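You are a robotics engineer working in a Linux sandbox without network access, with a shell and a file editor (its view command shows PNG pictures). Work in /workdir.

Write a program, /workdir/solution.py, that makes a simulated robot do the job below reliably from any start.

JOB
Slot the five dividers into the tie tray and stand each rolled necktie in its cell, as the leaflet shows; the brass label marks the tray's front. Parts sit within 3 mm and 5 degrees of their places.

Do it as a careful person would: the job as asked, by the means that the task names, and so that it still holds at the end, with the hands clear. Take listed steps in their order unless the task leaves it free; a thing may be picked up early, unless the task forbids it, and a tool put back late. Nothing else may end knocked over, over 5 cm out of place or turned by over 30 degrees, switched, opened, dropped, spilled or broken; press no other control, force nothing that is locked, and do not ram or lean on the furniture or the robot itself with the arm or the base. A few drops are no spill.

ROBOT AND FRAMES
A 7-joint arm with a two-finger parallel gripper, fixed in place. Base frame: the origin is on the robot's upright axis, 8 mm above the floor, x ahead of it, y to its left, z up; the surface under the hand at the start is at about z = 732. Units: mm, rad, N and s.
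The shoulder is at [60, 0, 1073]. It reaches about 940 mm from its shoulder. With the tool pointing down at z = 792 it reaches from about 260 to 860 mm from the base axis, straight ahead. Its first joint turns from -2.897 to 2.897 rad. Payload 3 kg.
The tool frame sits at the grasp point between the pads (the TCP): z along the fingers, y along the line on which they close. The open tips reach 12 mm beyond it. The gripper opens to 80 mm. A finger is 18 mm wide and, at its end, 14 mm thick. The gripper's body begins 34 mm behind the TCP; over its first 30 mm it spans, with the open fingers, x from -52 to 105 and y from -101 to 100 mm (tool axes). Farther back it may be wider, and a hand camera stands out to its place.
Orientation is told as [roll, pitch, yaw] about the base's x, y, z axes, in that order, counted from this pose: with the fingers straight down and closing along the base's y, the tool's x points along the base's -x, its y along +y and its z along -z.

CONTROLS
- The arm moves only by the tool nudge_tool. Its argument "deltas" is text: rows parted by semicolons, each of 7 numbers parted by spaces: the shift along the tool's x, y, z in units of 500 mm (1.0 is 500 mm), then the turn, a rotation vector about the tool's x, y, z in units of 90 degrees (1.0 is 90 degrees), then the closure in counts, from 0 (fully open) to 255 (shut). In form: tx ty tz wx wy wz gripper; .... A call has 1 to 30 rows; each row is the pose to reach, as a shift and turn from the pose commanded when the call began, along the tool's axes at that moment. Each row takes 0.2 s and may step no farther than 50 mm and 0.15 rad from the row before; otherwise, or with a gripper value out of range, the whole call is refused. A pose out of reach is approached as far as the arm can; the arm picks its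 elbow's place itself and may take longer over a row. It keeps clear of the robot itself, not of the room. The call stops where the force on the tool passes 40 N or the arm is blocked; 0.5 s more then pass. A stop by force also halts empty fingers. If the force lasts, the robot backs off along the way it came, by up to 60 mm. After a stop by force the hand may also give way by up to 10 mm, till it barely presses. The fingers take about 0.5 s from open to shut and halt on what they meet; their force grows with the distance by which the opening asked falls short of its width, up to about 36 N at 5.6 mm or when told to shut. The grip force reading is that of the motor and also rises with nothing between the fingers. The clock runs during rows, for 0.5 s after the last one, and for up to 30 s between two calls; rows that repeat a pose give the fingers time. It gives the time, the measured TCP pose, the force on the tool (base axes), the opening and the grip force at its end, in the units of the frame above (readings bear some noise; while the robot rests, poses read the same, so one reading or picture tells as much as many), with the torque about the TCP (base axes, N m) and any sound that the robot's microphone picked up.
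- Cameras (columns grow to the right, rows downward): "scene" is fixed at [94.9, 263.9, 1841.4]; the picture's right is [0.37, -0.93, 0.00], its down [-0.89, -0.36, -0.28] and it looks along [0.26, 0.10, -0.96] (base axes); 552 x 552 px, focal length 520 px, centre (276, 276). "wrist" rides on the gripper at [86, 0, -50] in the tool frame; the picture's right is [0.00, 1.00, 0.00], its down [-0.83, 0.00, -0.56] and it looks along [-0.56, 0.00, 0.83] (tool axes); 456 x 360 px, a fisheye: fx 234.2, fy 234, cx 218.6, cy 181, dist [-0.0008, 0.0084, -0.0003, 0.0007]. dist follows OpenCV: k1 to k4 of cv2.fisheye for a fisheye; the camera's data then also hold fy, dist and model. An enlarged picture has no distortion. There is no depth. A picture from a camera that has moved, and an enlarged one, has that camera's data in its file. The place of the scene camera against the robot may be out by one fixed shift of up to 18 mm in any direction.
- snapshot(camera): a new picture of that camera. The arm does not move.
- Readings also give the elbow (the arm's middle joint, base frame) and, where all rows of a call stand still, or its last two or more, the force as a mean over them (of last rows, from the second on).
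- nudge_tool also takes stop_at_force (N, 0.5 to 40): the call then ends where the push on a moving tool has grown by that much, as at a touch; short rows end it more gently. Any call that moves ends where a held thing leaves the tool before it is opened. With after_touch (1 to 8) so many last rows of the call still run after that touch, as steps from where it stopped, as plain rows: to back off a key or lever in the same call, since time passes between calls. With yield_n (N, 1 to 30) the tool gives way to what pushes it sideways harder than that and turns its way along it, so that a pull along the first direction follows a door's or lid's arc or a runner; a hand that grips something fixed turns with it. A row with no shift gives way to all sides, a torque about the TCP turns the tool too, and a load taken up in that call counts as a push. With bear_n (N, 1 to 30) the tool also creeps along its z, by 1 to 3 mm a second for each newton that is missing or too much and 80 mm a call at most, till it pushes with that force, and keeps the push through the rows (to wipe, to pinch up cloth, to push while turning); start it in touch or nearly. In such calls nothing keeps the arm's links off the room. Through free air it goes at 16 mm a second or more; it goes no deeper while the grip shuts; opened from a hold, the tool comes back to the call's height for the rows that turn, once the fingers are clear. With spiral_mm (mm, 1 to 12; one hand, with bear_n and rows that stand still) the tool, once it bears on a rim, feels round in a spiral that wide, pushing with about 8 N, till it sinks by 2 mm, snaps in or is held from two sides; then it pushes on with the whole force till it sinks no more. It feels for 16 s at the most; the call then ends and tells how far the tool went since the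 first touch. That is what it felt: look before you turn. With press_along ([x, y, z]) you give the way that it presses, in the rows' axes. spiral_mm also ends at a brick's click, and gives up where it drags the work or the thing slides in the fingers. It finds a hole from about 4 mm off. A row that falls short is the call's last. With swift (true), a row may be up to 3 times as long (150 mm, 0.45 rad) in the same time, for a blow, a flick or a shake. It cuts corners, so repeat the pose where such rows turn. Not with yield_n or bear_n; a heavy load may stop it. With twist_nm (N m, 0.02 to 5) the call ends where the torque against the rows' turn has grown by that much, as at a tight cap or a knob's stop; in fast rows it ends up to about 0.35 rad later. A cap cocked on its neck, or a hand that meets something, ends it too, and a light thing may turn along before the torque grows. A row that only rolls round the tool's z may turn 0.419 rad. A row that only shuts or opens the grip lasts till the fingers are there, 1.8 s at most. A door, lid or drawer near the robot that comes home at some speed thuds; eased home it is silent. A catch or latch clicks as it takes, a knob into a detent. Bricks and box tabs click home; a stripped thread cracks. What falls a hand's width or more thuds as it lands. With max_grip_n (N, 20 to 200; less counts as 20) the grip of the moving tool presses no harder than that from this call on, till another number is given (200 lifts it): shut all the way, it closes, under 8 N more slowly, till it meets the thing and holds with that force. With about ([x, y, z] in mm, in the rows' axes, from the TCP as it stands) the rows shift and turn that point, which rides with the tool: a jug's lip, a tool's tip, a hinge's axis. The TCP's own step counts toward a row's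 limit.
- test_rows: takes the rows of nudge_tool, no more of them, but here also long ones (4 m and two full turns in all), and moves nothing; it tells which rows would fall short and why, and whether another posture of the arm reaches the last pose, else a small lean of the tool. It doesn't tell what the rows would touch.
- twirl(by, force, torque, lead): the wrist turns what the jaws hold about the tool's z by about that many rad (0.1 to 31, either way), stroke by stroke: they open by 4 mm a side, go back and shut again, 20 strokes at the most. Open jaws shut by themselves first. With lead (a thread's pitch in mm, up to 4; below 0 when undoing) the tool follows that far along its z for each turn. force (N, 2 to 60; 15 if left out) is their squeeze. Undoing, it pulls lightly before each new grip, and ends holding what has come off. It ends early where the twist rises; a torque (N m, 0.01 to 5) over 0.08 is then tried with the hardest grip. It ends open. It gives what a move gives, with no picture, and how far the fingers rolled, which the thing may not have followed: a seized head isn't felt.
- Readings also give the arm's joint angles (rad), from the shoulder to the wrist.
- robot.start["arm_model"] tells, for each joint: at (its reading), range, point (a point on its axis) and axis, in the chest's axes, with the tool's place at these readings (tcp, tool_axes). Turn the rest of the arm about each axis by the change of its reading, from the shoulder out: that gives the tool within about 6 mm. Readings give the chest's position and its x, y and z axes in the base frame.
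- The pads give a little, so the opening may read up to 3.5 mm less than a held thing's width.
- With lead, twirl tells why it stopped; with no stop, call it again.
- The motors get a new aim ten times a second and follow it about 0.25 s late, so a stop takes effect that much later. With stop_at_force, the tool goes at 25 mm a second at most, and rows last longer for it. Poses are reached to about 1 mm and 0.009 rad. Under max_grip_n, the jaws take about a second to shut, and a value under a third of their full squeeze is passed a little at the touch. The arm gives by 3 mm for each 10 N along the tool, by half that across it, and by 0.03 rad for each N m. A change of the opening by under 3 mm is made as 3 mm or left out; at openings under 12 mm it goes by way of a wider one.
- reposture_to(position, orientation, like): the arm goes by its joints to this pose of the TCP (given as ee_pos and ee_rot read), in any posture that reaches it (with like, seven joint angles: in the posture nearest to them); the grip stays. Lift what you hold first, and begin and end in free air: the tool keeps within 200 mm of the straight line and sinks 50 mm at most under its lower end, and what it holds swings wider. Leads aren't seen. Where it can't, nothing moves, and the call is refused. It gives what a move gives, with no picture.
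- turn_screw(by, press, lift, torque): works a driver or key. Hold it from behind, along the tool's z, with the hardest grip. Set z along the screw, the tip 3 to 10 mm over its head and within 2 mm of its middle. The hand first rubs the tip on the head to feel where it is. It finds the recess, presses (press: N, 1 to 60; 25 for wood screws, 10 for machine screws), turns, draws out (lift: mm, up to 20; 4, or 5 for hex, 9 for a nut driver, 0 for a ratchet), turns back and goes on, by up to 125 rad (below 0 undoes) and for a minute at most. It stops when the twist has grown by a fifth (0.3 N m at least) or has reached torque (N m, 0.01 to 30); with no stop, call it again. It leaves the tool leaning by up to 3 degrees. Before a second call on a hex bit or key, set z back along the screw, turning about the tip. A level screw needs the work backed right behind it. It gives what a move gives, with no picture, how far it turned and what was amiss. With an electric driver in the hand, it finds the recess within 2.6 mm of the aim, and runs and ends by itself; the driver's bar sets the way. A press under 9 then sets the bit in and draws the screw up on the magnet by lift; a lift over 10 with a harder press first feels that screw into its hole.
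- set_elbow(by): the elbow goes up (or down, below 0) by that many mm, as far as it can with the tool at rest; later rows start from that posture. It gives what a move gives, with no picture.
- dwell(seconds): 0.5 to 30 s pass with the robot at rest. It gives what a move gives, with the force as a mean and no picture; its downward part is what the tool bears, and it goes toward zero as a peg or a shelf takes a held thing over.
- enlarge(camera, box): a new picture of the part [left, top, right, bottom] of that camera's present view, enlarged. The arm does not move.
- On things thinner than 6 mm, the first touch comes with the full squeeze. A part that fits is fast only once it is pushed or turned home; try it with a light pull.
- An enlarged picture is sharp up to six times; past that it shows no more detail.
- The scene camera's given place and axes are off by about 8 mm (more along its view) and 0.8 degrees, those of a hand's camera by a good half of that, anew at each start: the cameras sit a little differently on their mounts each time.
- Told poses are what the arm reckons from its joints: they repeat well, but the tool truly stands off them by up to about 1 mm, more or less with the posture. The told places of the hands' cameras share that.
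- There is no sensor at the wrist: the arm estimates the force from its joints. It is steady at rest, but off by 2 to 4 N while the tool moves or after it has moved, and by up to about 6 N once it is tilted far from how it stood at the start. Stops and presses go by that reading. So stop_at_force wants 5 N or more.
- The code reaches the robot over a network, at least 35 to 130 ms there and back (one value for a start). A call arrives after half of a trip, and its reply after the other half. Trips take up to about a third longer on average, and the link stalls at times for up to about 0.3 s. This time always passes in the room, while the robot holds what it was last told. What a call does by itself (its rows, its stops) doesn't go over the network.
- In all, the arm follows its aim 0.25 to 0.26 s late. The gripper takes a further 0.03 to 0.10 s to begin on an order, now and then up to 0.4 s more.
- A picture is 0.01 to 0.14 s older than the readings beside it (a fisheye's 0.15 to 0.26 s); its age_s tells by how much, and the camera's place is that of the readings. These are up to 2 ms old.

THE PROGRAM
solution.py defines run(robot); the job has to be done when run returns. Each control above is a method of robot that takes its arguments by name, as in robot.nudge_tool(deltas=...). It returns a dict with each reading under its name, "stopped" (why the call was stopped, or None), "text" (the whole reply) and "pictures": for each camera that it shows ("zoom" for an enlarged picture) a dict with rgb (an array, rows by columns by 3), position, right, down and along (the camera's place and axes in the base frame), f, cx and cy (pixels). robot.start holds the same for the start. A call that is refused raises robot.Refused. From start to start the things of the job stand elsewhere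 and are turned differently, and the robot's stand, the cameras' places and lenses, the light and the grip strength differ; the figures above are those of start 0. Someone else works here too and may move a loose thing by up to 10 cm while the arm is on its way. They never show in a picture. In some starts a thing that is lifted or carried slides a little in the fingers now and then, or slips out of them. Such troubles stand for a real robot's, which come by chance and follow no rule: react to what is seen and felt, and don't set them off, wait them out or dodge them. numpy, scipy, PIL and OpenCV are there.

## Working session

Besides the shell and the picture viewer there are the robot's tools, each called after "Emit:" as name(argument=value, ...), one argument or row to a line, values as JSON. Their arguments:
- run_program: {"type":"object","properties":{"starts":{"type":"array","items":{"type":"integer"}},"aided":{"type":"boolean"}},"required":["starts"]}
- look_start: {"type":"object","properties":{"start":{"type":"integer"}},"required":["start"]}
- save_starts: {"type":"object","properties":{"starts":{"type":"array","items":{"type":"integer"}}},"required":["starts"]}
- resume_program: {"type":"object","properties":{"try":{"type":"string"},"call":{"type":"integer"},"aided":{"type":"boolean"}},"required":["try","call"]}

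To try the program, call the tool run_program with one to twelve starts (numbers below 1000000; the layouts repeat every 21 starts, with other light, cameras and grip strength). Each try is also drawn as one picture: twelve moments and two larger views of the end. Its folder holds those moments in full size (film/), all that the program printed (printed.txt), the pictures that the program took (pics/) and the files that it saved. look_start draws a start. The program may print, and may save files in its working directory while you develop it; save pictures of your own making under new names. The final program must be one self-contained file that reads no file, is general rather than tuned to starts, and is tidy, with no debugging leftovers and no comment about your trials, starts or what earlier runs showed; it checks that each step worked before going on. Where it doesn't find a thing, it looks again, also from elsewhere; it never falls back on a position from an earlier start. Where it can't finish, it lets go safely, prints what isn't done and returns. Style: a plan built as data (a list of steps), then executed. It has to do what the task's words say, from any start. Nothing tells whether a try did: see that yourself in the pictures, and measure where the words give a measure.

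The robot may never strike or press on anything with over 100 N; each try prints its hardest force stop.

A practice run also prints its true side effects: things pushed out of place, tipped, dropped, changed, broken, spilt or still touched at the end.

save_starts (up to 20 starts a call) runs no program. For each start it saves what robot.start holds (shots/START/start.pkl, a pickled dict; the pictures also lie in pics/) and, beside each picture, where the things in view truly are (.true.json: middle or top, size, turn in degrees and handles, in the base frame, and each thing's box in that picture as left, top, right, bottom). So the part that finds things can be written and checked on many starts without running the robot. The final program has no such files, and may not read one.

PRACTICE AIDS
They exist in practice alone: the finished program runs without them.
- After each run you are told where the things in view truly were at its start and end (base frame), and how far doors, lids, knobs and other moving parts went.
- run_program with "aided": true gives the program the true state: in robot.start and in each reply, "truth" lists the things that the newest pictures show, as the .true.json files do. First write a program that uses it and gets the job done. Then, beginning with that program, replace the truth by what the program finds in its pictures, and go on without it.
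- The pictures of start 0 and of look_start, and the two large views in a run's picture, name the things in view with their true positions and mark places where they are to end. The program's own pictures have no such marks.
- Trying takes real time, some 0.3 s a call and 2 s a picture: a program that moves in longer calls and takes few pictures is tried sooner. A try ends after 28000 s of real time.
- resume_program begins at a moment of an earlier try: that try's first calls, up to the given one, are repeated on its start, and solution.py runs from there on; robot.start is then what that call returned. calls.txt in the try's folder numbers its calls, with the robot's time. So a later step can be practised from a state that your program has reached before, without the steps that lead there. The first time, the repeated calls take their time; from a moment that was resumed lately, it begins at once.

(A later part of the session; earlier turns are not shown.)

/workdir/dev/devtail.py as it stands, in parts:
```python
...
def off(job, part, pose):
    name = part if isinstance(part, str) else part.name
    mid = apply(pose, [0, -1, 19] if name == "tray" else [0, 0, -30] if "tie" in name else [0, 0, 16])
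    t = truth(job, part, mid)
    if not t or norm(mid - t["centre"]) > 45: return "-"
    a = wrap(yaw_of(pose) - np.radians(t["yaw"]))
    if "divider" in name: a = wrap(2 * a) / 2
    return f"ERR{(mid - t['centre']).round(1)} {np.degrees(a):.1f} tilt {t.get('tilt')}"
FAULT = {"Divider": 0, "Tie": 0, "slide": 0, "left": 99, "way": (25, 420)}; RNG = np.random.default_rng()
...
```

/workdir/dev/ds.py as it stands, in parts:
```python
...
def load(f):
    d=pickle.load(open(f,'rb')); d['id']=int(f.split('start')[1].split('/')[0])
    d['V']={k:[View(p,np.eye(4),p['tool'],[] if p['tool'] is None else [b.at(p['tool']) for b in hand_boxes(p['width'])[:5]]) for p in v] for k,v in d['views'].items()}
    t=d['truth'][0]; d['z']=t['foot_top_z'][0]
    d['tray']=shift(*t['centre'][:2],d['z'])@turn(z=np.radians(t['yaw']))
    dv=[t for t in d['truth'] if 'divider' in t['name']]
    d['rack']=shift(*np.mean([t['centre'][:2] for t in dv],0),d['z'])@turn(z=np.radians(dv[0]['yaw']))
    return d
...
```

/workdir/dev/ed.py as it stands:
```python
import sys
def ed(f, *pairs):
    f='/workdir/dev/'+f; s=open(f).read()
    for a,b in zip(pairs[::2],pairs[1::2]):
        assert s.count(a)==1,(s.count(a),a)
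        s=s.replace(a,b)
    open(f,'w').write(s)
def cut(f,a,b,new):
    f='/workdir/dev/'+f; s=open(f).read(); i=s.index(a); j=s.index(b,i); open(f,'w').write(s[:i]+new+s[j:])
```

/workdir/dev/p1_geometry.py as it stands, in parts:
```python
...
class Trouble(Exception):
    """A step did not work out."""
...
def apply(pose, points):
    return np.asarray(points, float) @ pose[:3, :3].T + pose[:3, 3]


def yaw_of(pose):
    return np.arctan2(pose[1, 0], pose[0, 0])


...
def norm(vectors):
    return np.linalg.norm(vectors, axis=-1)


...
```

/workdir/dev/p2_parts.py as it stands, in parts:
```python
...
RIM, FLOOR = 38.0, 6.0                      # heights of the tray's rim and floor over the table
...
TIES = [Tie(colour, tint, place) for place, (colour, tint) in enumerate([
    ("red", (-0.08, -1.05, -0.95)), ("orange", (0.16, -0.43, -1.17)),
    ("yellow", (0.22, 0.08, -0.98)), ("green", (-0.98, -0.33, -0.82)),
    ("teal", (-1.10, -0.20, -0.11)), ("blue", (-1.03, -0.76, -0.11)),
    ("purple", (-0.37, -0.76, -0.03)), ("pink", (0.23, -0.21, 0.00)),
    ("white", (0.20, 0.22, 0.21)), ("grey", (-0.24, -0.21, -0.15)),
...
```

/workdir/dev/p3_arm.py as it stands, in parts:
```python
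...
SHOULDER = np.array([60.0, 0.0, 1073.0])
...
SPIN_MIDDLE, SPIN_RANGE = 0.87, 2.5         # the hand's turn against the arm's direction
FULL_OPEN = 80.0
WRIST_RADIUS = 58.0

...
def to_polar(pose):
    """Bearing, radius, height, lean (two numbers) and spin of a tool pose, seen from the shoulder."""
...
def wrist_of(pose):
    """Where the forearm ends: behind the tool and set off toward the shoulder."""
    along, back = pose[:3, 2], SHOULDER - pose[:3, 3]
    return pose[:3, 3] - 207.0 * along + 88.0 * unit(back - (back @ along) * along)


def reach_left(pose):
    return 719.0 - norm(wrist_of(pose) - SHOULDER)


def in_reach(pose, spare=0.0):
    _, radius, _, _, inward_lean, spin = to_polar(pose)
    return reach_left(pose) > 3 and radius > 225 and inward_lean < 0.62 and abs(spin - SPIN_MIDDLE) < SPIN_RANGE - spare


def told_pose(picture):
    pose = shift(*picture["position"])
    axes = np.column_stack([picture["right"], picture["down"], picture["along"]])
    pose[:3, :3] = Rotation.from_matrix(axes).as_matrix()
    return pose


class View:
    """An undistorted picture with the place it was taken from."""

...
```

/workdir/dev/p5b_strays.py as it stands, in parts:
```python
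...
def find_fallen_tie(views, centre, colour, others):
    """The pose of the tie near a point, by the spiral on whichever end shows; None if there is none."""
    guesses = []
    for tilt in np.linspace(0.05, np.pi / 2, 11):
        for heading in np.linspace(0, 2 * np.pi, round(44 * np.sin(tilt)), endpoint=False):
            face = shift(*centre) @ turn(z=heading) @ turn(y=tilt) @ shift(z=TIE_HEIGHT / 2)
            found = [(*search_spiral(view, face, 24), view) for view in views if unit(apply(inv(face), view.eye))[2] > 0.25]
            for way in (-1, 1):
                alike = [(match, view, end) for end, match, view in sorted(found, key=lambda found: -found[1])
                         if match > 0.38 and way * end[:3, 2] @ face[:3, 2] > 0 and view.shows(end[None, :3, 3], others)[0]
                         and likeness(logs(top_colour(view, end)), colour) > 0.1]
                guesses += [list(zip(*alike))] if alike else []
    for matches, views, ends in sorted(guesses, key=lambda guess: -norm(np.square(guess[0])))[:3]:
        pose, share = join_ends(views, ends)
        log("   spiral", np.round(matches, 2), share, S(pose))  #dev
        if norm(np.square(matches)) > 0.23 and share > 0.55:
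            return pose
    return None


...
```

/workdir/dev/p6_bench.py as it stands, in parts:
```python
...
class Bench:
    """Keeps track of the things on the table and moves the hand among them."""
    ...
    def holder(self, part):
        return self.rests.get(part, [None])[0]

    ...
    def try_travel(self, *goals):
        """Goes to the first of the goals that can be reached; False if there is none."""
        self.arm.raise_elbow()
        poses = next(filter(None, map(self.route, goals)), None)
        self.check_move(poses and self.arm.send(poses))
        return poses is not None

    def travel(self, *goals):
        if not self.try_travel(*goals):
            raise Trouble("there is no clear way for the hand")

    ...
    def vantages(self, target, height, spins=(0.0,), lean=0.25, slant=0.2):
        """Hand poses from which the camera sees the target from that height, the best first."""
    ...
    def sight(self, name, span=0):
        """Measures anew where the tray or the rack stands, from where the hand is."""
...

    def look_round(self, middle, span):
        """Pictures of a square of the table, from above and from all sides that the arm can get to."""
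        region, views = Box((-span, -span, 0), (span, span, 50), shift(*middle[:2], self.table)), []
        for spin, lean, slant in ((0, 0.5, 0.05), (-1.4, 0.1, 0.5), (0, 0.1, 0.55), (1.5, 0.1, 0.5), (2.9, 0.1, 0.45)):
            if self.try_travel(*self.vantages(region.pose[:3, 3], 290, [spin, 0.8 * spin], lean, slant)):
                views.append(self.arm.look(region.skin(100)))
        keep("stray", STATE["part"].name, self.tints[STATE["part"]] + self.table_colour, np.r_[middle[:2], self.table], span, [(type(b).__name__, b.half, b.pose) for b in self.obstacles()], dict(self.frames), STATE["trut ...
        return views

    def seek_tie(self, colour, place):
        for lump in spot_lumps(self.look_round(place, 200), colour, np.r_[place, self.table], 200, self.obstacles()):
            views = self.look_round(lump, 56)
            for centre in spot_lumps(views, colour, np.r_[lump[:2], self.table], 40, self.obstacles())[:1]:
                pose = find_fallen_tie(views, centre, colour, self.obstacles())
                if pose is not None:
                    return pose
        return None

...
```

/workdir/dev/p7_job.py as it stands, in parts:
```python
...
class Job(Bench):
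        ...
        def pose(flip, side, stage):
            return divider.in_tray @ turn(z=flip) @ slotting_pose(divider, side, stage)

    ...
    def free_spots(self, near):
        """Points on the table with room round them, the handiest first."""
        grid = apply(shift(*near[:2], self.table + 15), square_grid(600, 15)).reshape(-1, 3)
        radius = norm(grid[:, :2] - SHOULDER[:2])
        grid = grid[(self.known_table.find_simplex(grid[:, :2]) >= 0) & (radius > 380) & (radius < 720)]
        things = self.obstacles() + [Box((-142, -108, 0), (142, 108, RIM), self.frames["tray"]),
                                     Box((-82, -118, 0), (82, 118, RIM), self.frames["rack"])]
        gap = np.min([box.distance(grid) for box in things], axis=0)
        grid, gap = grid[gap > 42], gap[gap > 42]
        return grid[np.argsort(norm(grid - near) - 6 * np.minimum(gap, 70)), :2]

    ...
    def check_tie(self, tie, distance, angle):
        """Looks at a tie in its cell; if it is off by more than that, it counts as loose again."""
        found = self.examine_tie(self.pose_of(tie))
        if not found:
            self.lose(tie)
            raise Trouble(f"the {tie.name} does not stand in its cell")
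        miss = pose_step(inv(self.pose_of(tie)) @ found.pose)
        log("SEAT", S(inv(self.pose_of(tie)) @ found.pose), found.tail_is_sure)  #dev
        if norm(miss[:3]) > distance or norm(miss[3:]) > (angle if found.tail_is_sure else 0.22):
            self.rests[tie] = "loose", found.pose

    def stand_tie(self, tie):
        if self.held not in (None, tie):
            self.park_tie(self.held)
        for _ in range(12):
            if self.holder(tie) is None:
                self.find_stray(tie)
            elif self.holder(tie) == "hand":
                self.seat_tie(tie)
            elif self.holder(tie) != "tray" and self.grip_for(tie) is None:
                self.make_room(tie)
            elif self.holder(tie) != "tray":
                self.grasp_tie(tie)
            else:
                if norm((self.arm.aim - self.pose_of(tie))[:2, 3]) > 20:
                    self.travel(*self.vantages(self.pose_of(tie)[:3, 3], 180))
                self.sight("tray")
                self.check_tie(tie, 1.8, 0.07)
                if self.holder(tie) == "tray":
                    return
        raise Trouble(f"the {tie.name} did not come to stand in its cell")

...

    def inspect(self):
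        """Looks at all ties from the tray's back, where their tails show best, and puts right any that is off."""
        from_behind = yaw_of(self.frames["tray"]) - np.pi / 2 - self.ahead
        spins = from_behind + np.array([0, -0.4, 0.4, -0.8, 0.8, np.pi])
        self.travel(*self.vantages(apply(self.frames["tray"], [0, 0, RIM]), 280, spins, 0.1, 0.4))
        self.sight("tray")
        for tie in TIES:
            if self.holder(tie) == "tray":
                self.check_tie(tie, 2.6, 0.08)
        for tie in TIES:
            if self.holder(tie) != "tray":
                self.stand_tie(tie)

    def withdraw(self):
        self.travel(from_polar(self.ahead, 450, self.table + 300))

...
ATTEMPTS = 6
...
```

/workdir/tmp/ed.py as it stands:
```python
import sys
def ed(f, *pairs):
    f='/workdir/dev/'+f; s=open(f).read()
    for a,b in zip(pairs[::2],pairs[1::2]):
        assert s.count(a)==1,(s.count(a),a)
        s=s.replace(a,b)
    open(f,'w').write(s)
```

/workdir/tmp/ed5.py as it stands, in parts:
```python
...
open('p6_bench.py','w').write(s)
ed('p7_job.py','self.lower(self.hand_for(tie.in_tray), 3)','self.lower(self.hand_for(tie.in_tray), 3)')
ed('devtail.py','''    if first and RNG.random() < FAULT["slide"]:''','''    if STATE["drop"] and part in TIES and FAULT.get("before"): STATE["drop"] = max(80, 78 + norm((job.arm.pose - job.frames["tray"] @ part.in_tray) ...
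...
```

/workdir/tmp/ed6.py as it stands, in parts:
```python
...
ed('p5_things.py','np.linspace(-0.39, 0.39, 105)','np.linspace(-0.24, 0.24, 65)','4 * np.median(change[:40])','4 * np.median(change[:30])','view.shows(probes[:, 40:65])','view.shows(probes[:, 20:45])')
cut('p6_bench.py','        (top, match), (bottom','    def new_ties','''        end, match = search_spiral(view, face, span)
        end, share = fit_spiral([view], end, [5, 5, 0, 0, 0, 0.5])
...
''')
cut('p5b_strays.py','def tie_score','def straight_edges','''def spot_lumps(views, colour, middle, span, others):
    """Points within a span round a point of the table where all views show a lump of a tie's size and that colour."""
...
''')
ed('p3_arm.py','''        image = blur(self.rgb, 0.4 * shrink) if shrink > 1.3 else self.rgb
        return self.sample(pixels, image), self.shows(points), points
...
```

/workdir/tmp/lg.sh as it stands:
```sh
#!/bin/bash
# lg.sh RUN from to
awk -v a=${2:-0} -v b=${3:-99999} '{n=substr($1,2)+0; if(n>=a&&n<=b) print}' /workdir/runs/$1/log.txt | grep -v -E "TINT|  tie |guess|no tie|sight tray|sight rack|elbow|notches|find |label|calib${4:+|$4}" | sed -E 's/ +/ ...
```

Emit:
run_program(
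  starts=[4,224,2,20],
  aided=true,
)

```text
start 4: the program ran to its end; ended at 1322 s after 1034 calls; force stops 0; side effects: none; picture: runs/026_start4/film.png
truly, at the start (base frame, mm): tie tray middle [399.0, 373.0, 753.0], turned -62.0 degrees; long divider middle [180.0, 649.0, 756.0], turned -30.0 degrees; long divider middle [204.0, 690.0, 756.0], turned -30.0 degrees; short divider middle [109.0, 524.0, 756.0], turned -30.0 degrees; short divider middle [133.0, 565.0, 756.0], turned -30.0 degrees; short divider middle [156.0, 607.0, 756.0], turned -30.0 degrees; rolled necktie middle [642.0, 61.0, 764.0], turned -102.0 degrees; rolled necktie middle [688.0, 132.0, 764.0], turned 56.0 degrees; rolled necktie middle [605.0, 168.0, 764.0], turned -24.0 degrees; rolled necktie middle [508.0, 133.0, 764.0], turned 106.0 degrees; rolled necktie middle [682.0, -90.0, 764.0], turned 39.0 degrees; rolled necktie middle [668.0, 387.0, 764.0], turned -8.0 degrees; rolled necktie middle [744.0, 245.0, 764.0], turned 90.0 degrees; rolled necktie middle [832.0, 440.0, 764.0], turned 172.0 degrees; rolled necktie middle [642.0, 262.0, 764.0], turned 139.0 degrees; rolled necktie middle [579.0, 476.0, 764.0], turned -73.0 degrees
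truly, at the end (base frame, mm): tie tray middle [396.0, 363.0, 753.0], turned -62.0 degrees; long divider middle [427.0, 379.0, 756.0], turned -62.0 degrees; long divider middle [367.0, 348.0, 756.0], turned -62.0 degrees; short divider middle [428.0, 304.0, 756.0], turned -153.0 degrees; short divider middle [397.0, 364.0, 756.0], turned -152.0 degrees; short divider middle [365.0, 424.0, 756.0], turned -153.0 degrees; rolled necktie middle [410.0, 486.0, 770.0], turned -65.0 degrees; rolled necktie middle [441.0, 427.0, 770.0], turned -60.0 degrees; rolled necktie middle [474.0, 365.0, 770.0], turned -62.0 degrees; rolled necktie middle [503.0, 306.0, 770.0], turned -63.0 degrees; rolled necktie middle [350.0, 455.0, 770.0], turned -62.0 degrees; rolled necktie middle [381.0, 394.0, 770.0], turned -62.0 degrees; rolled necktie middle [413.0, 334.0, 770.0], turned -63.0 degrees; rolled necktie middle [444.0, 273.0, 770.0], turned -64.0 degrees; rolled necktie middle [289.0, 424.0, 770.0], turned -60.0 degrees; rolled necktie middle [321.0, 363.0, 770.0], turned -61.0 degrees
stand the orange tie in its cell: the orange tie has slipped out of the fingers
stand the purple tie in its cell: the purple tie has slipped out of the fingers
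stand the white tie in its cell: the white tie has slipped out of the fingers
stand the grey tie in its cell: the grey tie has slipped out of the fingers
check the filled tray: the tray is not where it was
Done.

start 224: the program ran to its end; ended at 819 s after 686 calls; force stops 0; side effects: none; picture: runs/026_start224/film.png
truly, at the start (base frame, mm): tie tray middle [521.0, 351.0, 758.0], turned -50.0 degrees; long divider middle [324.0, 654.0, 761.0], turned -40.0 degrees; long divider middle [354.0, 691.0, 761.0], turned -40.0 degrees; short divider middle [231.0, 544.0, 761.0], turned -40.0 degrees; short divider middle [262.0, 581.0, 761.0], turned -40.0 degrees; short divider middle [293.0, 618.0, 761.0], turned -40.0 degrees; rolled necktie middle [786.0, 223.0, 769.0], turned -176.0 degrees; rolled necktie middle [771.0, 1.0, 769.0], turned -91.0 degrees; rolled necktie middle [636.0, 184.0, 769.0], turned -156.0 degrees; rolled necktie middle [453.0, 182.0, 769.0], turned 146.0 degrees; rolled necktie middle [636.0, 59.0, 769.0], turned 139.0 degrees; rolled necktie middle [883.0, 97.0, 769.0], turned 31.0 degrees; rolled necktie middle [581.0, 124.0, 769.0], turned 162.0 degrees; rolled necktie middle [945.0, 229.0, 769.0], turned 51.0 degrees; rolled necktie middle [663.0, -26.0, 769.0], turned -127.0 degrees; rolled necktie middle [683.0, 439.0, 769.0], turned -53.0 degrees
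truly, at the end (base frame, mm): tie tray middle [517.0, 350.0, 758.0], turned -50.0 degrees; long divider middle [543.0, 372.0, 761.0], turned 130.0 degrees; long divider middle [491.0, 328.0, 761.0], turned -50.0 degrees; short divider middle [561.0, 298.0, 761.0], turned -140.0 degrees; short divider middle [517.0, 350.0, 761.0], turned -140.0 degrees; short divider middle [473.0, 403.0, 761.0], turned -140.0 degrees; rolled necktie middle [541.0, 420.0, 784.0], turned -62.0 degrees; rolled necktie middle [771.0, 1.0, 769.0], turned -91.0 degrees; rolled necktie middle [636.0, 184.0, 769.0], turned -156.0 degrees; rolled necktie middle [453.0, 182.0, 769.0], turned 146.0 degrees; rolled necktie middle [636.0, 59.0, 769.0], turned 139.0 degrees; rolled necktie middle [883.0, 97.0, 769.0], turned 31.0 degrees; rolled necktie middle [581.0, 124.0, 769.0], turned 162.0 degrees; rolled necktie middle [945.0, 229.0, 769.0], turned 51.0 degrees; rolled necktie middle [663.0, -26.0, 769.0], turned -127.0 degrees; rolled necktie middle [683.0, 439.0, 769.0], turned -53.0 degrees
slot in the back long divider: the back long divider has slipped out of the fingers
slot in the back long divider: the back long divider has slipped out of the fingers
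stand the red tie in its cell: the red tie has slipped out of the fingers
stand the red tie in its cell: the hand was stopped (it fell short)
stand the red tie in its cell: the hand was stopped (it fell short)
Not done: stand the red tie in its cell; stand the orange tie in its cell; stand the yellow tie in its cell; stand the green tie in its cell; stand the teal tie in its cell; stand the blue tie in its cell; stand the purple tie in its cell; stand the pink tie in its cell; stand the white tie in its cell; stand the grey tie in its cell; stand the brown tie in its cell; check the filled tray; take the hand away

start 2: the program ran to its end; ended at 909 s after 708 calls; force stops 0; side effects: none; picture: runs/026_start2/film.png
truly, at the start (base frame, mm): tie tray middle [453.0, 469.0, 762.0], turned -45.0 degrees; long divider middle [221.0, 682.0, 765.0], turned -58.0 degrees; long divider middle [262.0, 708.0, 765.0], turned -58.0 degrees; short divider middle [100.0, 605.0, 765.0], turned -58.0 degrees; short divider middle [140.0, 631.0, 765.0], turned -58.0 degrees; short divider middle [181.0, 657.0, 765.0], turned -58.0 degrees; rolled necktie middle [634.0, 358.0, 773.0], turned 41.0 degrees; rolled necktie middle [602.0, 99.0, 773.0], turned -151.0 degrees; rolled necktie middle [845.0, 192.0, 773.0], turned -11.0 degrees; rolled necktie middle [370.0, 313.0, 773.0], turned 66.0 degrees; rolled necktie middle [718.0, 325.0, 773.0], turned -107.0 degrees; rolled necktie middle [786.0, 21.0, 773.0], turned -131.0 degrees; rolled necktie middle [798.0, 370.0, 773.0], turned -133.0 degrees; rolled necktie middle [614.0, 531.0, 773.0], turned 147.0 degrees; rolled necktie middle [523.0, 178.0, 773.0], turned 179.0 degrees; rolled necktie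 middle [680.0, 187.0, 773.0], turned 20.0 degrees
truly, at the end (base frame, mm): tie tray middle [452.0, 463.0, 762.0], turned -44.0 degrees; long divider middle [476.0, 488.0, 765.0], turned -44.0 degrees; long divider middle [429.0, 439.0, 765.0], turned -44.0 degrees; short divider middle [501.0, 416.0, 765.0], turned -134.0 degrees; short divider middle [452.0, 464.0, 765.0], turned -134.0 degrees; short divider middle [403.0, 511.0, 765.0], turned -134.0 degrees; rolled necktie middle [426.0, 583.0, 779.0], turned -43.0 degrees; rolled necktie middle [475.0, 537.0, 779.0], turned -42.0 degrees; rolled necktie middle [525.0, 489.0, 779.0], turned -44.0 degrees; rolled necktie middle [573.0, 442.0, 779.0], turned -46.0 degrees; rolled necktie middle [379.0, 535.0, 779.0], turned -42.0 degrees; rolled necktie middle [429.0, 487.0, 779.0], turned -43.0 degrees; rolled necktie middle [477.0, 440.0, 779.0], turned -42.0 degrees; rolled necktie middle [525.0, 393.0, 779.0], turned -46.0 degrees; rolled necktie middle [331.0, 485.0, 779.0], turned -42.0 degrees; rolled necktie middle [381.0, 438.0, 779.0], turned -43.0 degrees
stand the blue tie in its cell: the blue tie has slipped out of the fingers
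stand the purple tie in its cell: the purple tie has slipped out of the fingers
stand the grey tie in its cell: the tray is not where it was
stand the brown tie in its cell: the brown tie has slipped out of the fingers
Done.

start 20: the program ran to its end; ended at 1546 s after 1061 calls; force stops 0; side effects: none; picture: runs/026_start20/film.png
truly, at the start (base frame, mm): tie tray middle [429.0, 459.0, 752.0], turned -148.0 degrees; long divider middle [302.0, 788.0, 755.0], turned -29.0 degrees; long divider middle [326.0, 830.0, 755.0], turned -29.0 degrees; short divider middle [233.0, 662.0, 755.0], turned -29.0 degrees; short divider middle [256.0, 704.0, 755.0], turned -29.0 degrees; short divider middle [279.0, 746.0, 755.0], turned -29.0 degrees; rolled necktie middle [657.0, 262.0, 763.0], turned 39.0 degrees; rolled necktie middle [646.0, -11.0, 763.0], turned 175.0 degrees; rolled necktie middle [832.0, 438.0, 763.0], turned -7.0 degrees; rolled necktie middle [469.0, 214.0, 763.0], turned 153.0 degrees; rolled necktie middle [594.0, 193.0, 763.0], turned -19.0 degrees; rolled necktie middle [609.0, 94.0, 763.0], turned 98.0 degrees; rolled necktie middle [543.0, 284.0, 763.0], turned -20.0 degrees; rolled necktie middle [712.0, 52.0, 763.0], turned 69.0 degrees; rolled necktie middle [517.0, 136.0, 763.0], turned -27.0 degrees; rolled necktie middle [802.0, 117.0, 763.0], turned -38.0 degrees
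truly, at the end (base frame, mm): tie tray middle [427.0, 451.0, 752.0], turned -147.0 degrees; long divider middle [446.0, 422.0, 755.0], turned -147.0 degrees; long divider middle [409.0, 479.0, 755.0], turned -147.0 degrees; short divider middle [370.0, 414.0, 755.0], turned -57.0 degrees; short divider middle [428.0, 450.0, 755.0], turned -57.0 degrees; short divider middle [485.0, 487.0, 755.0], turned -57.0 degrees; rolled necktie middle [550.0, 448.0, 769.0], turned -148.0 degrees; rolled necktie middle [494.0, 411.0, 769.0], turned -147.0 degrees; rolled necktie middle [436.0, 374.0, 769.0], turned -146.0 degrees; rolled necktie middle [379.0, 339.0, 769.0], turned -147.0 degrees; rolled necktie middle [514.0, 504.0, 769.0], turned -146.0 degrees; rolled necktie middle [456.0, 469.0, 769.0], turned -149.0 degrees; rolled necktie middle [399.0, 432.0, 769.0], turned -146.0 degrees; rolled necktie middle [342.0, 396.0, 769.0], turned -149.0 degrees; rolled necktie middle [478.0, 562.0, 769.0], turned -145.0 degrees; rolled necktie middle [420.0, 526.0, 769.0], turned -146.0 degrees
stand the orange tie in its cell: the orange tie has slipped out of the fingers
stand the teal tie in its cell: the teal tie has slipped out of the fingers
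stand the teal tie in its cell: the teal tie was not found
Done.
```

```bash
cd /workdir; grep -n -E "TROUBLE|stray |LOST" runs/026_start224/log.txt | cut -c1-160; tmp/lg.sh 026_start224 520 700 'lump' | tail -42; grep -E "^(6[0-2][0-9]) " runs/026_start224/calls.txt | cut -c1-120 | head -5
```

```text
39:[69] TROUBLE the back long divider has slipped out of the fingers
40:[70] LOST back long divider [579.4 332.3 853.5]
90:[133] stray back long divider [540.1 389.6 762.1   7.8  -5.3 130.5] ERR[-0.8  0.8 -0. ] -0.2 tilt 7
94:[144] TROUBLE the back long divider has slipped out of the fingers
95:[145] LOST back long divider [542.  386.7 841.1]
147:[210] stray back long divider [539.2 387.2 764.2  86.7 -33.2 -44.4] ERR[-0.9  0.8  0.3] 0.6 tilt 90
228:[436] TROUBLE the red tie has slipped out of the fingers
229:[437] LOST red tie [521.8 463.5 865.3]
282:[552] stray red tie [523.4 409.4 803.9  46.2 -17.6 -66.1] ERR[ 0.4  1.5 -0.7] -3.9 tilt 46
287:[557] TROUBLE the hand was stopped (it fell short)
346:[676] stray red tie [523.4 409.5 803.6  47.  -16.7 -68. ] ERR[ 0.4  1.8 -0.9] -5.2 tilt 46
351:[681] TROUBLE the hand was stopped (it fell short)
[552] spiral [0.76 0.7 0.68 0.64] 0.93 [523.4 409.4 803.9 46.2 -17.6 -66.1]
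[552] stray red tie [523.4 409.4 803.9 46.2 -17.6 -66.1] ERR[ 0.4 1.5 -0.7] -3.9 tilt 46
[552] style (0, 0, 12) 2
[552] style (0, 0, 12) 2
[556] style (0, 0, 12) 2
[557] TROUBLE the hand was stopped (it fell short)
[676] spiral [0.77 0.69 0.65 0.63] 0.95 [523.4 409.5 803.6 47. -16.7 -68. ]
[676] stray red tie [523.4 409.5 803.6 47. -16.7 -68. ] ERR[ 0.4 1.8 -0.9] -5.2 tilt 46
[676] style (0, 0, 12) 2
[676] style (0, 0, 12) 2
[680] style (0, 0, 12) 2
[681] TROUBLE the hand was stopped (it fell short)
600 717.8 s enlarge
601 718.8 s set_elbow
602 718.9 s test_rows
603 722.6 s nudge_tool
604 722.7 s enlarge
```

```bash
cd /workdir; for s in 4 2 20; do echo == $s; grep -E "TROUBLE|stray |LOST|park" runs/026_start$s/log.txt | sed -E 's/ +/ /g'| cut -c1-140; grep -B1 "tray is not where" runs/026_start$s/log.txt | head -4 | cut -c1-150; done
```

```text
== 4
[249] TROUBLE the orange tie has slipped out of the fingers
[250] LOST orange tie [534.4 355.8 888.6]
[351] stray orange tie [632.7 373.2 759.7 -60.6 67.5 -22.1] ERR[-0.8 2.2 0.7] -0.2 tilt 90
[364] park 1.57 [ 0.65 646.51 766.66 -0. 0. 1. ] 6.82
[381] park 1.05 [ 0.94 707.06 771.6 -1.03 0.2 1.38] 3.97
[500] TROUBLE the purple tie has slipped out of the fingers
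[501] LOST purple tie [542.7 325. 889.8]
[554] park 0.8 [ 0.5 709.56 786.8 0.01 -0.8 3.15] 3.55
[596] TROUBLE the white tie has slipped out of the fingers
[597] LOST white tie [357.3 416.2 889.8]
[692] stray white tie [ 394.7 411.2 858.3 -0.3 -1.1 -119.2] ERR[-0.2 0.8 -1.7] -6.2 tilt 0
[727] TROUBLE the grey tie has slipped out of the fingers
[728] LOST grey tie [378.3 399. 889.3]
[824] stray grey tie [429.5 426.9 858.5 -0.3 -0. -72.7] ERR[-0.6 0.8 -1.5] -3.7 tilt 0
[901] TROUBLE the tray is not where it was
[999] stray grey tie [319.8 363.9 798.6 0.1 0. -63.6] ERR[-1.2 1. -1.4] -4.6 tilt 0
[901] sight tray 0.86 0.68 [ 8.4  8.3  0.  -0.   0.   0. ] ERR[10.  -2.8 -0.5] -0.5 tilt 0
[901] TROUBLE the tray is not where it was
== 2
[254] park -0.0 [ 0.54 659.42 790.9 0. -0. 0.7 ] 8.63
[293] park 0.2 [ 0.16 719.42 790.2 -0.19 -0.04 1.75] 30.0
[373] TROUBLE the blue tie has slipped out of the fingers
[374] LOST blue tie [514.1 436.8 898.2]
[475] stray blue tie [525.1 400.8 808.2 0.2 0.4 -30.7] ERR[-0.1 -1.1 -0.8] -2.7 tilt 0
[511] park 0.2 [ 0.44 717.54 790.6 -0.13 -0.15 2.45] 19.72
[528] TROUBLE the purple tie has slipped out of the fingers
[529] LOST purple tie [707. 308.8 852.7]
[633] TROUBLE the tray is not where it was
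[658] TROUBLE the brown tie has slipped out of the fingers
[659] LOST brown tie [428.7 257.1 863.3]
[633] sight tray 0.89 0.63 [ 0.1 -2.5  0.  -0.  -0.   0. ] ERR[-1.8 -3.  -0.4] 0.2 tilt 0
[633] TROUBLE the tray is not where it was
== 20
[293] TROUBLE the orange tie has slipped out of the fingers
[294] LOST orange tie [502.5 401.5 860.3]
[355] park 0.75 [ 0.44 713.7 785. 0.01 -0.75 3.15] 23.44
[412] TROUBLE the teal tie has slipped out of the fingers
[413] LOST teal tie [549.2 433. 889.9]
[762] TROUBLE the teal tie was not found
[865] stray teal tie [ 613. 351.2 757.5 -47.3 117.4 -123.1] ERR[-0.4 1.5 0.3] 1.0 tilt 90
[877] park 1.57 [ 0.48 657.6 766.9 -0. 0. 1. ] 6.86
[894] park 1.05 [ 0.44 659.36 772.64 1.03 0.2 -1.38] 20.04
```

```bash
cd /workdir; tmp/lg.sh 026_start4 825 1034 'lump|spiral|style' | tail -40; grep -E "^55[5-8] " runs/026_start224/calls.txt | cut -c1-300; grep -E "^\[55[2-7]\]" runs/026_start224/log.txt | grep -v lump| cut -c1-400
```

```text
[834] held grey tie 49.0 ERR[-0.4 0.7 -1.5] -3.6 tilt 0
[840] slid? 0.97
[846] SEAT [-0.2 0.1 -0. 0. 0. 1.9] False
[846] == stand the brown tie in its cell
[855] held brown tie 49.6 -
[861] slid? 0.86
[867] SEAT [-0.9 0.1 -0. 0. -0. -0.1] False
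[867] == check the filled tray
[872] SEAT [-0.2 0.8 0. 0. -0. -2.3] True
[873] SEAT [-1.7 1. -0. -0. 0. 2.4] True
[874] SEAT [ 0.6 1.3 -0. -0. -0. 1.1] True
[875] SEAT [-1.8 -0.3 0. -0. 0. -0.6] True
[876] SEAT [-0.3 0.8 0. 0. -0. 1.3] True
[877] SEAT [ 0.1 0.4 0. 0. -0. 1.6] True
[878] SEAT [-0.3 0.7 0. 0. 0. 1. ] True
[879] SEAT [-0.2 0.7 0. 0. 0. -0.1] True
[880] SEAT [-0.1 -0.7 0. 0. -0. 8.7] True
[881] SEAT [-0.6 0.6 0. 0. -0. 5.9] True
[882] SEAT [-0.7 0.7 0. 0. 0. 2.4] True
[891] held white tie 49.3 ERR[-0.6 -0.6 -0.5] -1.9 tilt 1
[896] slid? 0.98
[901] TROUBLE the tray is not where it was
[999] stray grey tie [319.8 363.9 798.6 0.1 0. -63.6] ERR[-1.2 1. -1.4] -4.6 tilt 0
[1003] SEAT [-0.3 0.7 0. 0. -0. -2.3] True
[1004] SEAT [-1.6 0.9 -0. -0. 0. 2.3] True
[1005] SEAT [ 0.7 1.2 -0. -0. -0. 0.9] True
[1006] SEAT [-1.7 -0.3 0. -0. 0. -0.7] True
[1007] SEAT [-0.2 0.7 0. 0. -0. 1.4] True
[1008] SEAT [ 0.1 0.2 0. 0. -0. 1.7] True
[1009] SEAT [-0.2 0.7 0. 0. 0. 0.9] True
[1010] SEAT [-0.1 0.6 0. 0. 0. -0.1] True
[1011] SEAT [-1.1 0.9 0. 0. -0. 4.3] True
[1012] SEAT [-0.7 0.8 0. 0. 0. 2.5] True
[1021] held grey tie 49.3 ERR[-0.9 -0.2 -0.5] -1.3 tilt 0
[1026] slid? 0.99
[1032] SEAT [ 0.2 0. -0. 0. 0. 0.3] False
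[1032] == take the hand away
555 678.8 s enlarge
556 678.9 s enlarge
557 680.1 s nudge_tool
558 681.2 s nudge_tool
[552]    spiral [0.76 0.7  0.68 0.64] 0.93 [523.4 409.4 803.9  46.2 -17.6 -66.1]
[552] stray red tie [523.4 409.4 803.9  46.2 -17.6 -66.1] ERR[ 0.4  1.5 -0.7] -3.9 tilt 46
[552] style (0, 0, 12) 2
[552] style (0, 0, 12) 2
[555]   tie 0.69 0.86 0.1 ERR[ 0.7  1.3 -0.7] 3.3 tilt 46
[556] style (0, 0, 12) 2
[557] TROUBLE the hand was stopped (it fell short)
```

```bash
cd /workdir; tmp/lg.sh 026_start20 412 560 'style' | head -30;  grep -E "^\[8[3-6][0-9]\]" runs/026_start20/log.txt | grep -E "lump|spiral" | cut -c1-120
```

```text
[412] !! nudge_tool [549.2, 433.0, 889.9] [0.7, -0.4, 1.1] INJECTED 
[412] TROUBLE the teal tie has slipped out of the fingers
[413] LOST teal tie [549.2 433. 889.9]
[498] lump [605.57 376.85 758.05] 0.66
[498] lump [581.57 376.85 808.05] 0.33
[515] lump [599.17 378.45 758.05] 0.68
[515] lump [591.17 370.45 813.05] 0.31
[515] spiral [0.44] 0.74 [ 612.7 351.7 755.5 -40. 115.7 -120.7]
[515] spiral [0.43] 0.66 [ 613.9 350.4 757.6 -36.4 113.6 -127.5]
[515] spiral [0.4] 0.71 [587.3 404.1 757.7 -44. -81.4 -57.5]
[531] lump [600.77 376.85 758.05] 0.69
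[531] lump [595.97 376.85 813.05] 0.32
[531] spiral [0.42] 0.76 [ 615.5 346.8 769.8 -2. 108.4 -100.1]
[531] spiral [0.4] 0.62 [ 614.1 350.1 759.7 -33.2 113.4 -124.3]
[547] lump [602.65 377.77 758.05] 0.53
[547] lump [578.65 393.77 808.05] 0.31
[848]    lump [605.57 376.85 758.05] 0.66
[848]    lump [581.57 376.85 808.05] 0.33
[865]    lump [599.17 380.05 758.05] 0.68
[865]    lump [594.37 370.45 813.05] 0.31
[865]    spiral [0.48] 0.74 [ 613.   351.2  757.5  -47.3  117.4 -123.1]
```

```bash
cd /workdir; for r in runs/026*; do grep -E "held .* tie" $r/log.txt | grep ERR | sed -E 's/.*\] (-?[0-9.]+) tilt ([0-9]+)/\1/' | tr '\n' ' '; echo; done; for s in 2 20; do awk '/check the filled/{f=1} f' runs/026_start$s/log.txt | grep SEAT | sed -E 's/ +/ /g' | awk '{printf "%s ", $(NF-1)=="]"? $(NF-2):$(NF-1)}'; echo; done; grep -h "slid?" runs/026*/log.txt | awk 'NF==3{print $3}' | sort -n | head -8 | tr '\n' ' '; ls runs/026_start224; python3 - <<'E'
import json,glob
print(open('/workdir/runs/026_start224/printed.txt').read()[:300])
E
```

```text
-0.7 -1.9 -1.5 -0.7 -0.4 1.9 -1.4 -2.2 -0.8 1.2 -1.2 -2.2 1.5 -0.9 -0.8 
0.8 -0.3 -1.0 0.6 -0.5 0.6 -1.7 1.0 -0.2 -0.9 1.4 -1.1 1.8 -2.1 -1.1 
-1.4 
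3.0 -0.1 -0.4 0.1 -1.7 -0.3 0.5 -1.0 -0.8 -0.9 -0.2 0.8 0.9 1.8 -6.3 4.5 -3.6 -1.9 -1.3 
1. 2.2] 0.7] -1.9] 3. 2.2] 2.7] -0.7] 3.6] 2.7] 2.2] 
-1. 1.2] 1.3] 0.1] 2.1] -0.4] 2.9] -0.1] 4.2] 3.4] -1.9] 
-0.01 0.38 0.49 0.53 0.56 0.62 0.66 0.7 calls.txt
data.pkl
film
film.png
log.txt
pics
printed.txt
solution.py
state147.pkl
state439.pkl
state559.pkl
state72.pkl
slot in the back long divider: the back long divider has slipped out of the fingers
slot in the back long divider: the back long divider has slipped out of the fingers
stand the red tie in its cell: the red tie has slipped out of the fingers
stand the red tie in its cell: the hand was stopped (it fe
```

```bash
cd /workdir; cat > solution.py <<'E'
def run(robot):
    print(robot.start["text"][:900])
E
python3 - <<'E'
import pickle,glob
d=pickle.load(open(glob.glob('/workdir/shots/*/start.pkl')[0],'rb'))
print([j['range'] for j in d['arm_model']['joints']] if 'joints' in d['arm_model'] else d['arm_model'])
E
```

```text
{'at': [0.21625, -0.30945, -0.00087, 2.52671, -0.0007, 0.9238, 0.21677], 'range': [[-2.86234, 2.86234], [-1.72788, 1.72788], [-2.86234, 2.86234], [0.10472, 3.03687], [-2.86234, 2.86234], [-0.57596, 3.12414], [-3.64774, 2.07694]], 'point': [[60.0, 0.0, 0.0], [60.0, 0.0, 0.0], [-34.0, -20.6, 301.0], [42.8, -3.9, 326.1], [390.8, 72.3, 160.6], [390.8, 72.3, 160.6], [476.8, 91.1, 53.7]], 'axis': [[0.0, 0.0, 1.0], [-0.2146, 0.9767, 0.0], [-0.2974, -0.0653, 0.9525], [-0.2137, 0.9769, 0.0003], [0.7797, 0.1708, -0.6024], [-0.2142, 0.9768, -0.0003], [0.0006, -0.0002, -1.0]], 'slides': [False, False, False, False, False, False, False], 'tcp': [476.8, 91.1, -46.3], 'tool_axes': [[-1.0, 0.0009, -0.0006], [0.0009, 1.0, -0.0002], [0.0006, -0.0002, -1.0]]}
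```

Emit:
resume_program(
  try="026_start224",
  call=557,
)

```text
start 224: the program ran to its end; ended at 680 s after 0 calls; force stops 0; side effects: none; picture: runs/027_start224/film.png
truly, at the start (base frame, mm): tie tray middle [521.0, 351.0, 758.0], turned -50.0 degrees; long divider middle [324.0, 654.0, 761.0], turned -40.0 degrees; long divider middle [354.0, 691.0, 761.0], turned -40.0 degrees; short divider middle [231.0, 544.0, 761.0], turned -40.0 degrees; short divider middle [262.0, 581.0, 761.0], turned -40.0 degrees; short divider middle [293.0, 618.0, 761.0], turned -40.0 degrees; rolled necktie middle [786.0, 223.0, 769.0], turned -176.0 degrees; rolled necktie middle [771.0, 1.0, 769.0], turned -91.0 degrees; rolled necktie middle [636.0, 184.0, 769.0], turned -156.0 degrees; rolled necktie middle [453.0, 182.0, 769.0], turned 146.0 degrees; rolled necktie middle [636.0, 59.0, 769.0], turned 139.0 degrees; rolled necktie middle [883.0, 97.0, 769.0], turned 31.0 degrees; rolled necktie middle [581.0, 124.0, 769.0], turned 162.0 degrees; rolled necktie middle [945.0, 229.0, 769.0], turned 51.0 degrees; rolled necktie middle [663.0, -26.0, 769.0], turned -127.0 degrees; rolled necktie middle [683.0, 439.0, 769.0], turned -53.0 degrees
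truly, at the end (base frame, mm): tie tray middle [517.0, 350.0, 758.0], turned -50.0 degrees; long divider middle [543.0, 372.0, 761.0], turned 130.0 degrees; long divider middle [491.0, 328.0, 761.0], turned -50.0 degrees; short divider middle [561.0, 298.0, 761.0], turned -140.0 degrees; short divider middle [517.0, 350.0, 761.0], turned -140.0 degrees; short divider middle [473.0, 403.0, 761.0], turned -140.0 degrees; rolled necktie middle [541.0, 420.0, 784.0], turned -62.0 degrees; rolled necktie middle [771.0, 1.0, 769.0], turned -91.0 degrees; rolled necktie middle [636.0, 184.0, 769.0], turned -156.0 degrees; rolled necktie middle [453.0, 182.0, 769.0], turned 146.0 degrees; rolled necktie middle [636.0, 59.0, 769.0], turned 139.0 degrees; rolled necktie middle [883.0, 97.0, 769.0], turned 31.0 degrees; rolled necktie middle [581.0, 124.0, 769.0], turned 162.0 degrees; rolled necktie middle [945.0, 229.0, 769.0], turned 51.0 degrees; rolled necktie middle [663.0, -26.0, 769.0], turned -127.0 degrees; rolled necktie middle [683.0, 439.0, 769.0], turned -53.0 degrees
clock: 680.1
ee_pos: [531.3, 414.9, 842.3]
ee_rot: [0.012, 0.813, -2.538]
ft_force: [2.3, 0.5, 2.0]
torque: [-0.06, 0.24, -0.14]
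gripper_width: 64.1
gripper_force: 0.0
joint angles: [1.105, 0.672, -0.374, 2.29, -0.002, -0.574, -2.834]
elbow: [202.1, 216.0, 1272.0]
out of reach, approached as far as the arm can: row 2 (row 2: joint 6 at its end (1 is at the shoulder); short by 11.0 mm and 0.0 rad)
joints allow a turn about the tool's z of: [5.236, -0.873]
chest position: [-0.1, -0.0, 1073.1]
chest axes: [[1.0, 0.0, 0.0], [0.0, 1.0, 0.0], [0.0, 0.0, 1.0]]
```

```bash
cd /workdir; python3 - <<'E'
import sys; sys.path.insert(0,'dev')
from ed import ed,cut
cut('p3_arm.py','def reach_left','def told_pose','''def reach_left(pose):
    return UPPER_ARM + FOREARM - norm(wrist_of(pose) - SHOULDER)


def forearm_slope(pose):
    """How steeply the forearm's axis points down, with the elbow up."""
    wrist = wrist_of(pose) - SHOULDER
    span = norm(wrist)
    return np.arcsin(-wrist[2] / span) + np.arccos((span ** 2 + FOREARM ** 2 - UPPER_ARM ** 2) / (2 * span * FOREARM)) + 0.21


def in_reach(pose, spare=0.0):
    _, radius, _, _, inward_lean, spin = to_polar(pose)
    return (reach_left(pose) > 3 and radius > 225 and forearm_slope(pose) - 2.11 < inward_lean < 0.62
            and abs(spin - SPIN_MIDDLE) < SPIN_RANGE - spare)


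''')
ed('p3_arm.py','''WRIST_RADIUS = 58.0''','''UPPER_ARM, FOREARM, WRIST_RADIUS = 326.5, 392.5, 58.0''')
ed('p7_job.py','(radius < 720)','(radius < 760)')
ed('p6_bench.py','''        for spin, lean, slant in ((0, 0.5, 0.05), (-1.4, 0.1, 0.5), (0, 0.1, 0.55), (1.5, 0.1, 0.5), (2.9, 0.1, 0.45)):
            if self.try_travel(*self.vantages(region.pose[:3, 3], 290, [spin, 0.8 * spin], lean, slant)):''',
'''        for spin, angle in ((0, 0.1), (-1.4, slant), (0, slant), (1.5, slant), (2.9, slant)):
            if self.try_travel(*self.vantages(region.pose[:3, 3], height, [spin, 0.8 * spin], 0.6 - angle, angle)):''',
'def look_round(self, middle, span):','def look_round(self, middle, span, height=290, slant=0.5):',
'self.look_round(lump, 56)','self.look_round(lump, 56, 215, 0.75)')
ed('p5b_strays.py','> 0.23 and share','> 0.2 and share')
cut('p7_job.py','    def inspect','    def withdraw','''    def inspect(self):
        """Looks at all ties from the tray's back, where their tails show best, and puts right any that is off."""
        spins = yaw_of(self.frames["tray"]) - np.pi / 2 - self.ahead + np.array([0, -0.4, 0.4, -0.8, 0.8, np.pi])
        for angle in (0.08, 0.09, 0.1):
            for tie in TIES:
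                if self.holder(tie) != "tray":
                    self.stand_tie(tie)
            self.travel(*self.vantages(apply(self.frames["tray"], [0, 0, RIM]), 280, spins, 0.1, 0.4))
            self.sight("tray")
            if all([self.check_tie(tie, 2.6, angle) for tie in TIES]):
                return
        raise Trouble("not all ties stand as they should")

''')
ed('p7_job.py','''            self.rests[tie] = "loose", found.pose

''','''            self.rests[tie] = "loose", found.pose
        return self.holder(tie) == "tray"

''','''                self.check_tie(tie, 1.8, 0.07)
                if self.holder(tie) == "tray":
''','''                if self.check_tie(tie, 1.8, 0.07):
''')
E
cat > dev/cfg.py <<'E'
FAULT.update(Tie=0.25, Divider=0.3, left=3, slide=0.12); ATTEMPTS = 4
_fs = Bench.look_round
def _lim(self, *a):
    STATE["n"] = STATE.get("n", 0) + 1
    if STATE["n"] > 30: raise SystemExit
    return _fs(self, *a)
Bench.look_round = _lim
E
dev/build.sh dev dev/cfg.py
cat > tmp/chk.py <<'E'
# usage: chk.py < text of 'truly, at the end' lines
E
ls runs/026_start4; ls runs/026_start4/film | head -20
```

```text
calls.txt
data.pkl
film
film.png
log.txt
pics
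printed.txt
solution.py
state251.pkl
state502.pkl
state598.pkl
state729.pkl
state902.pkl
00_0s.png
01_42s.png
02_96s.png
03_139s.png
04_195s.png
05_316s.png
06_446s.png
07_688s.png
08_806s.png
09_941s.png
10_1164s.png
11_1322s.png
```

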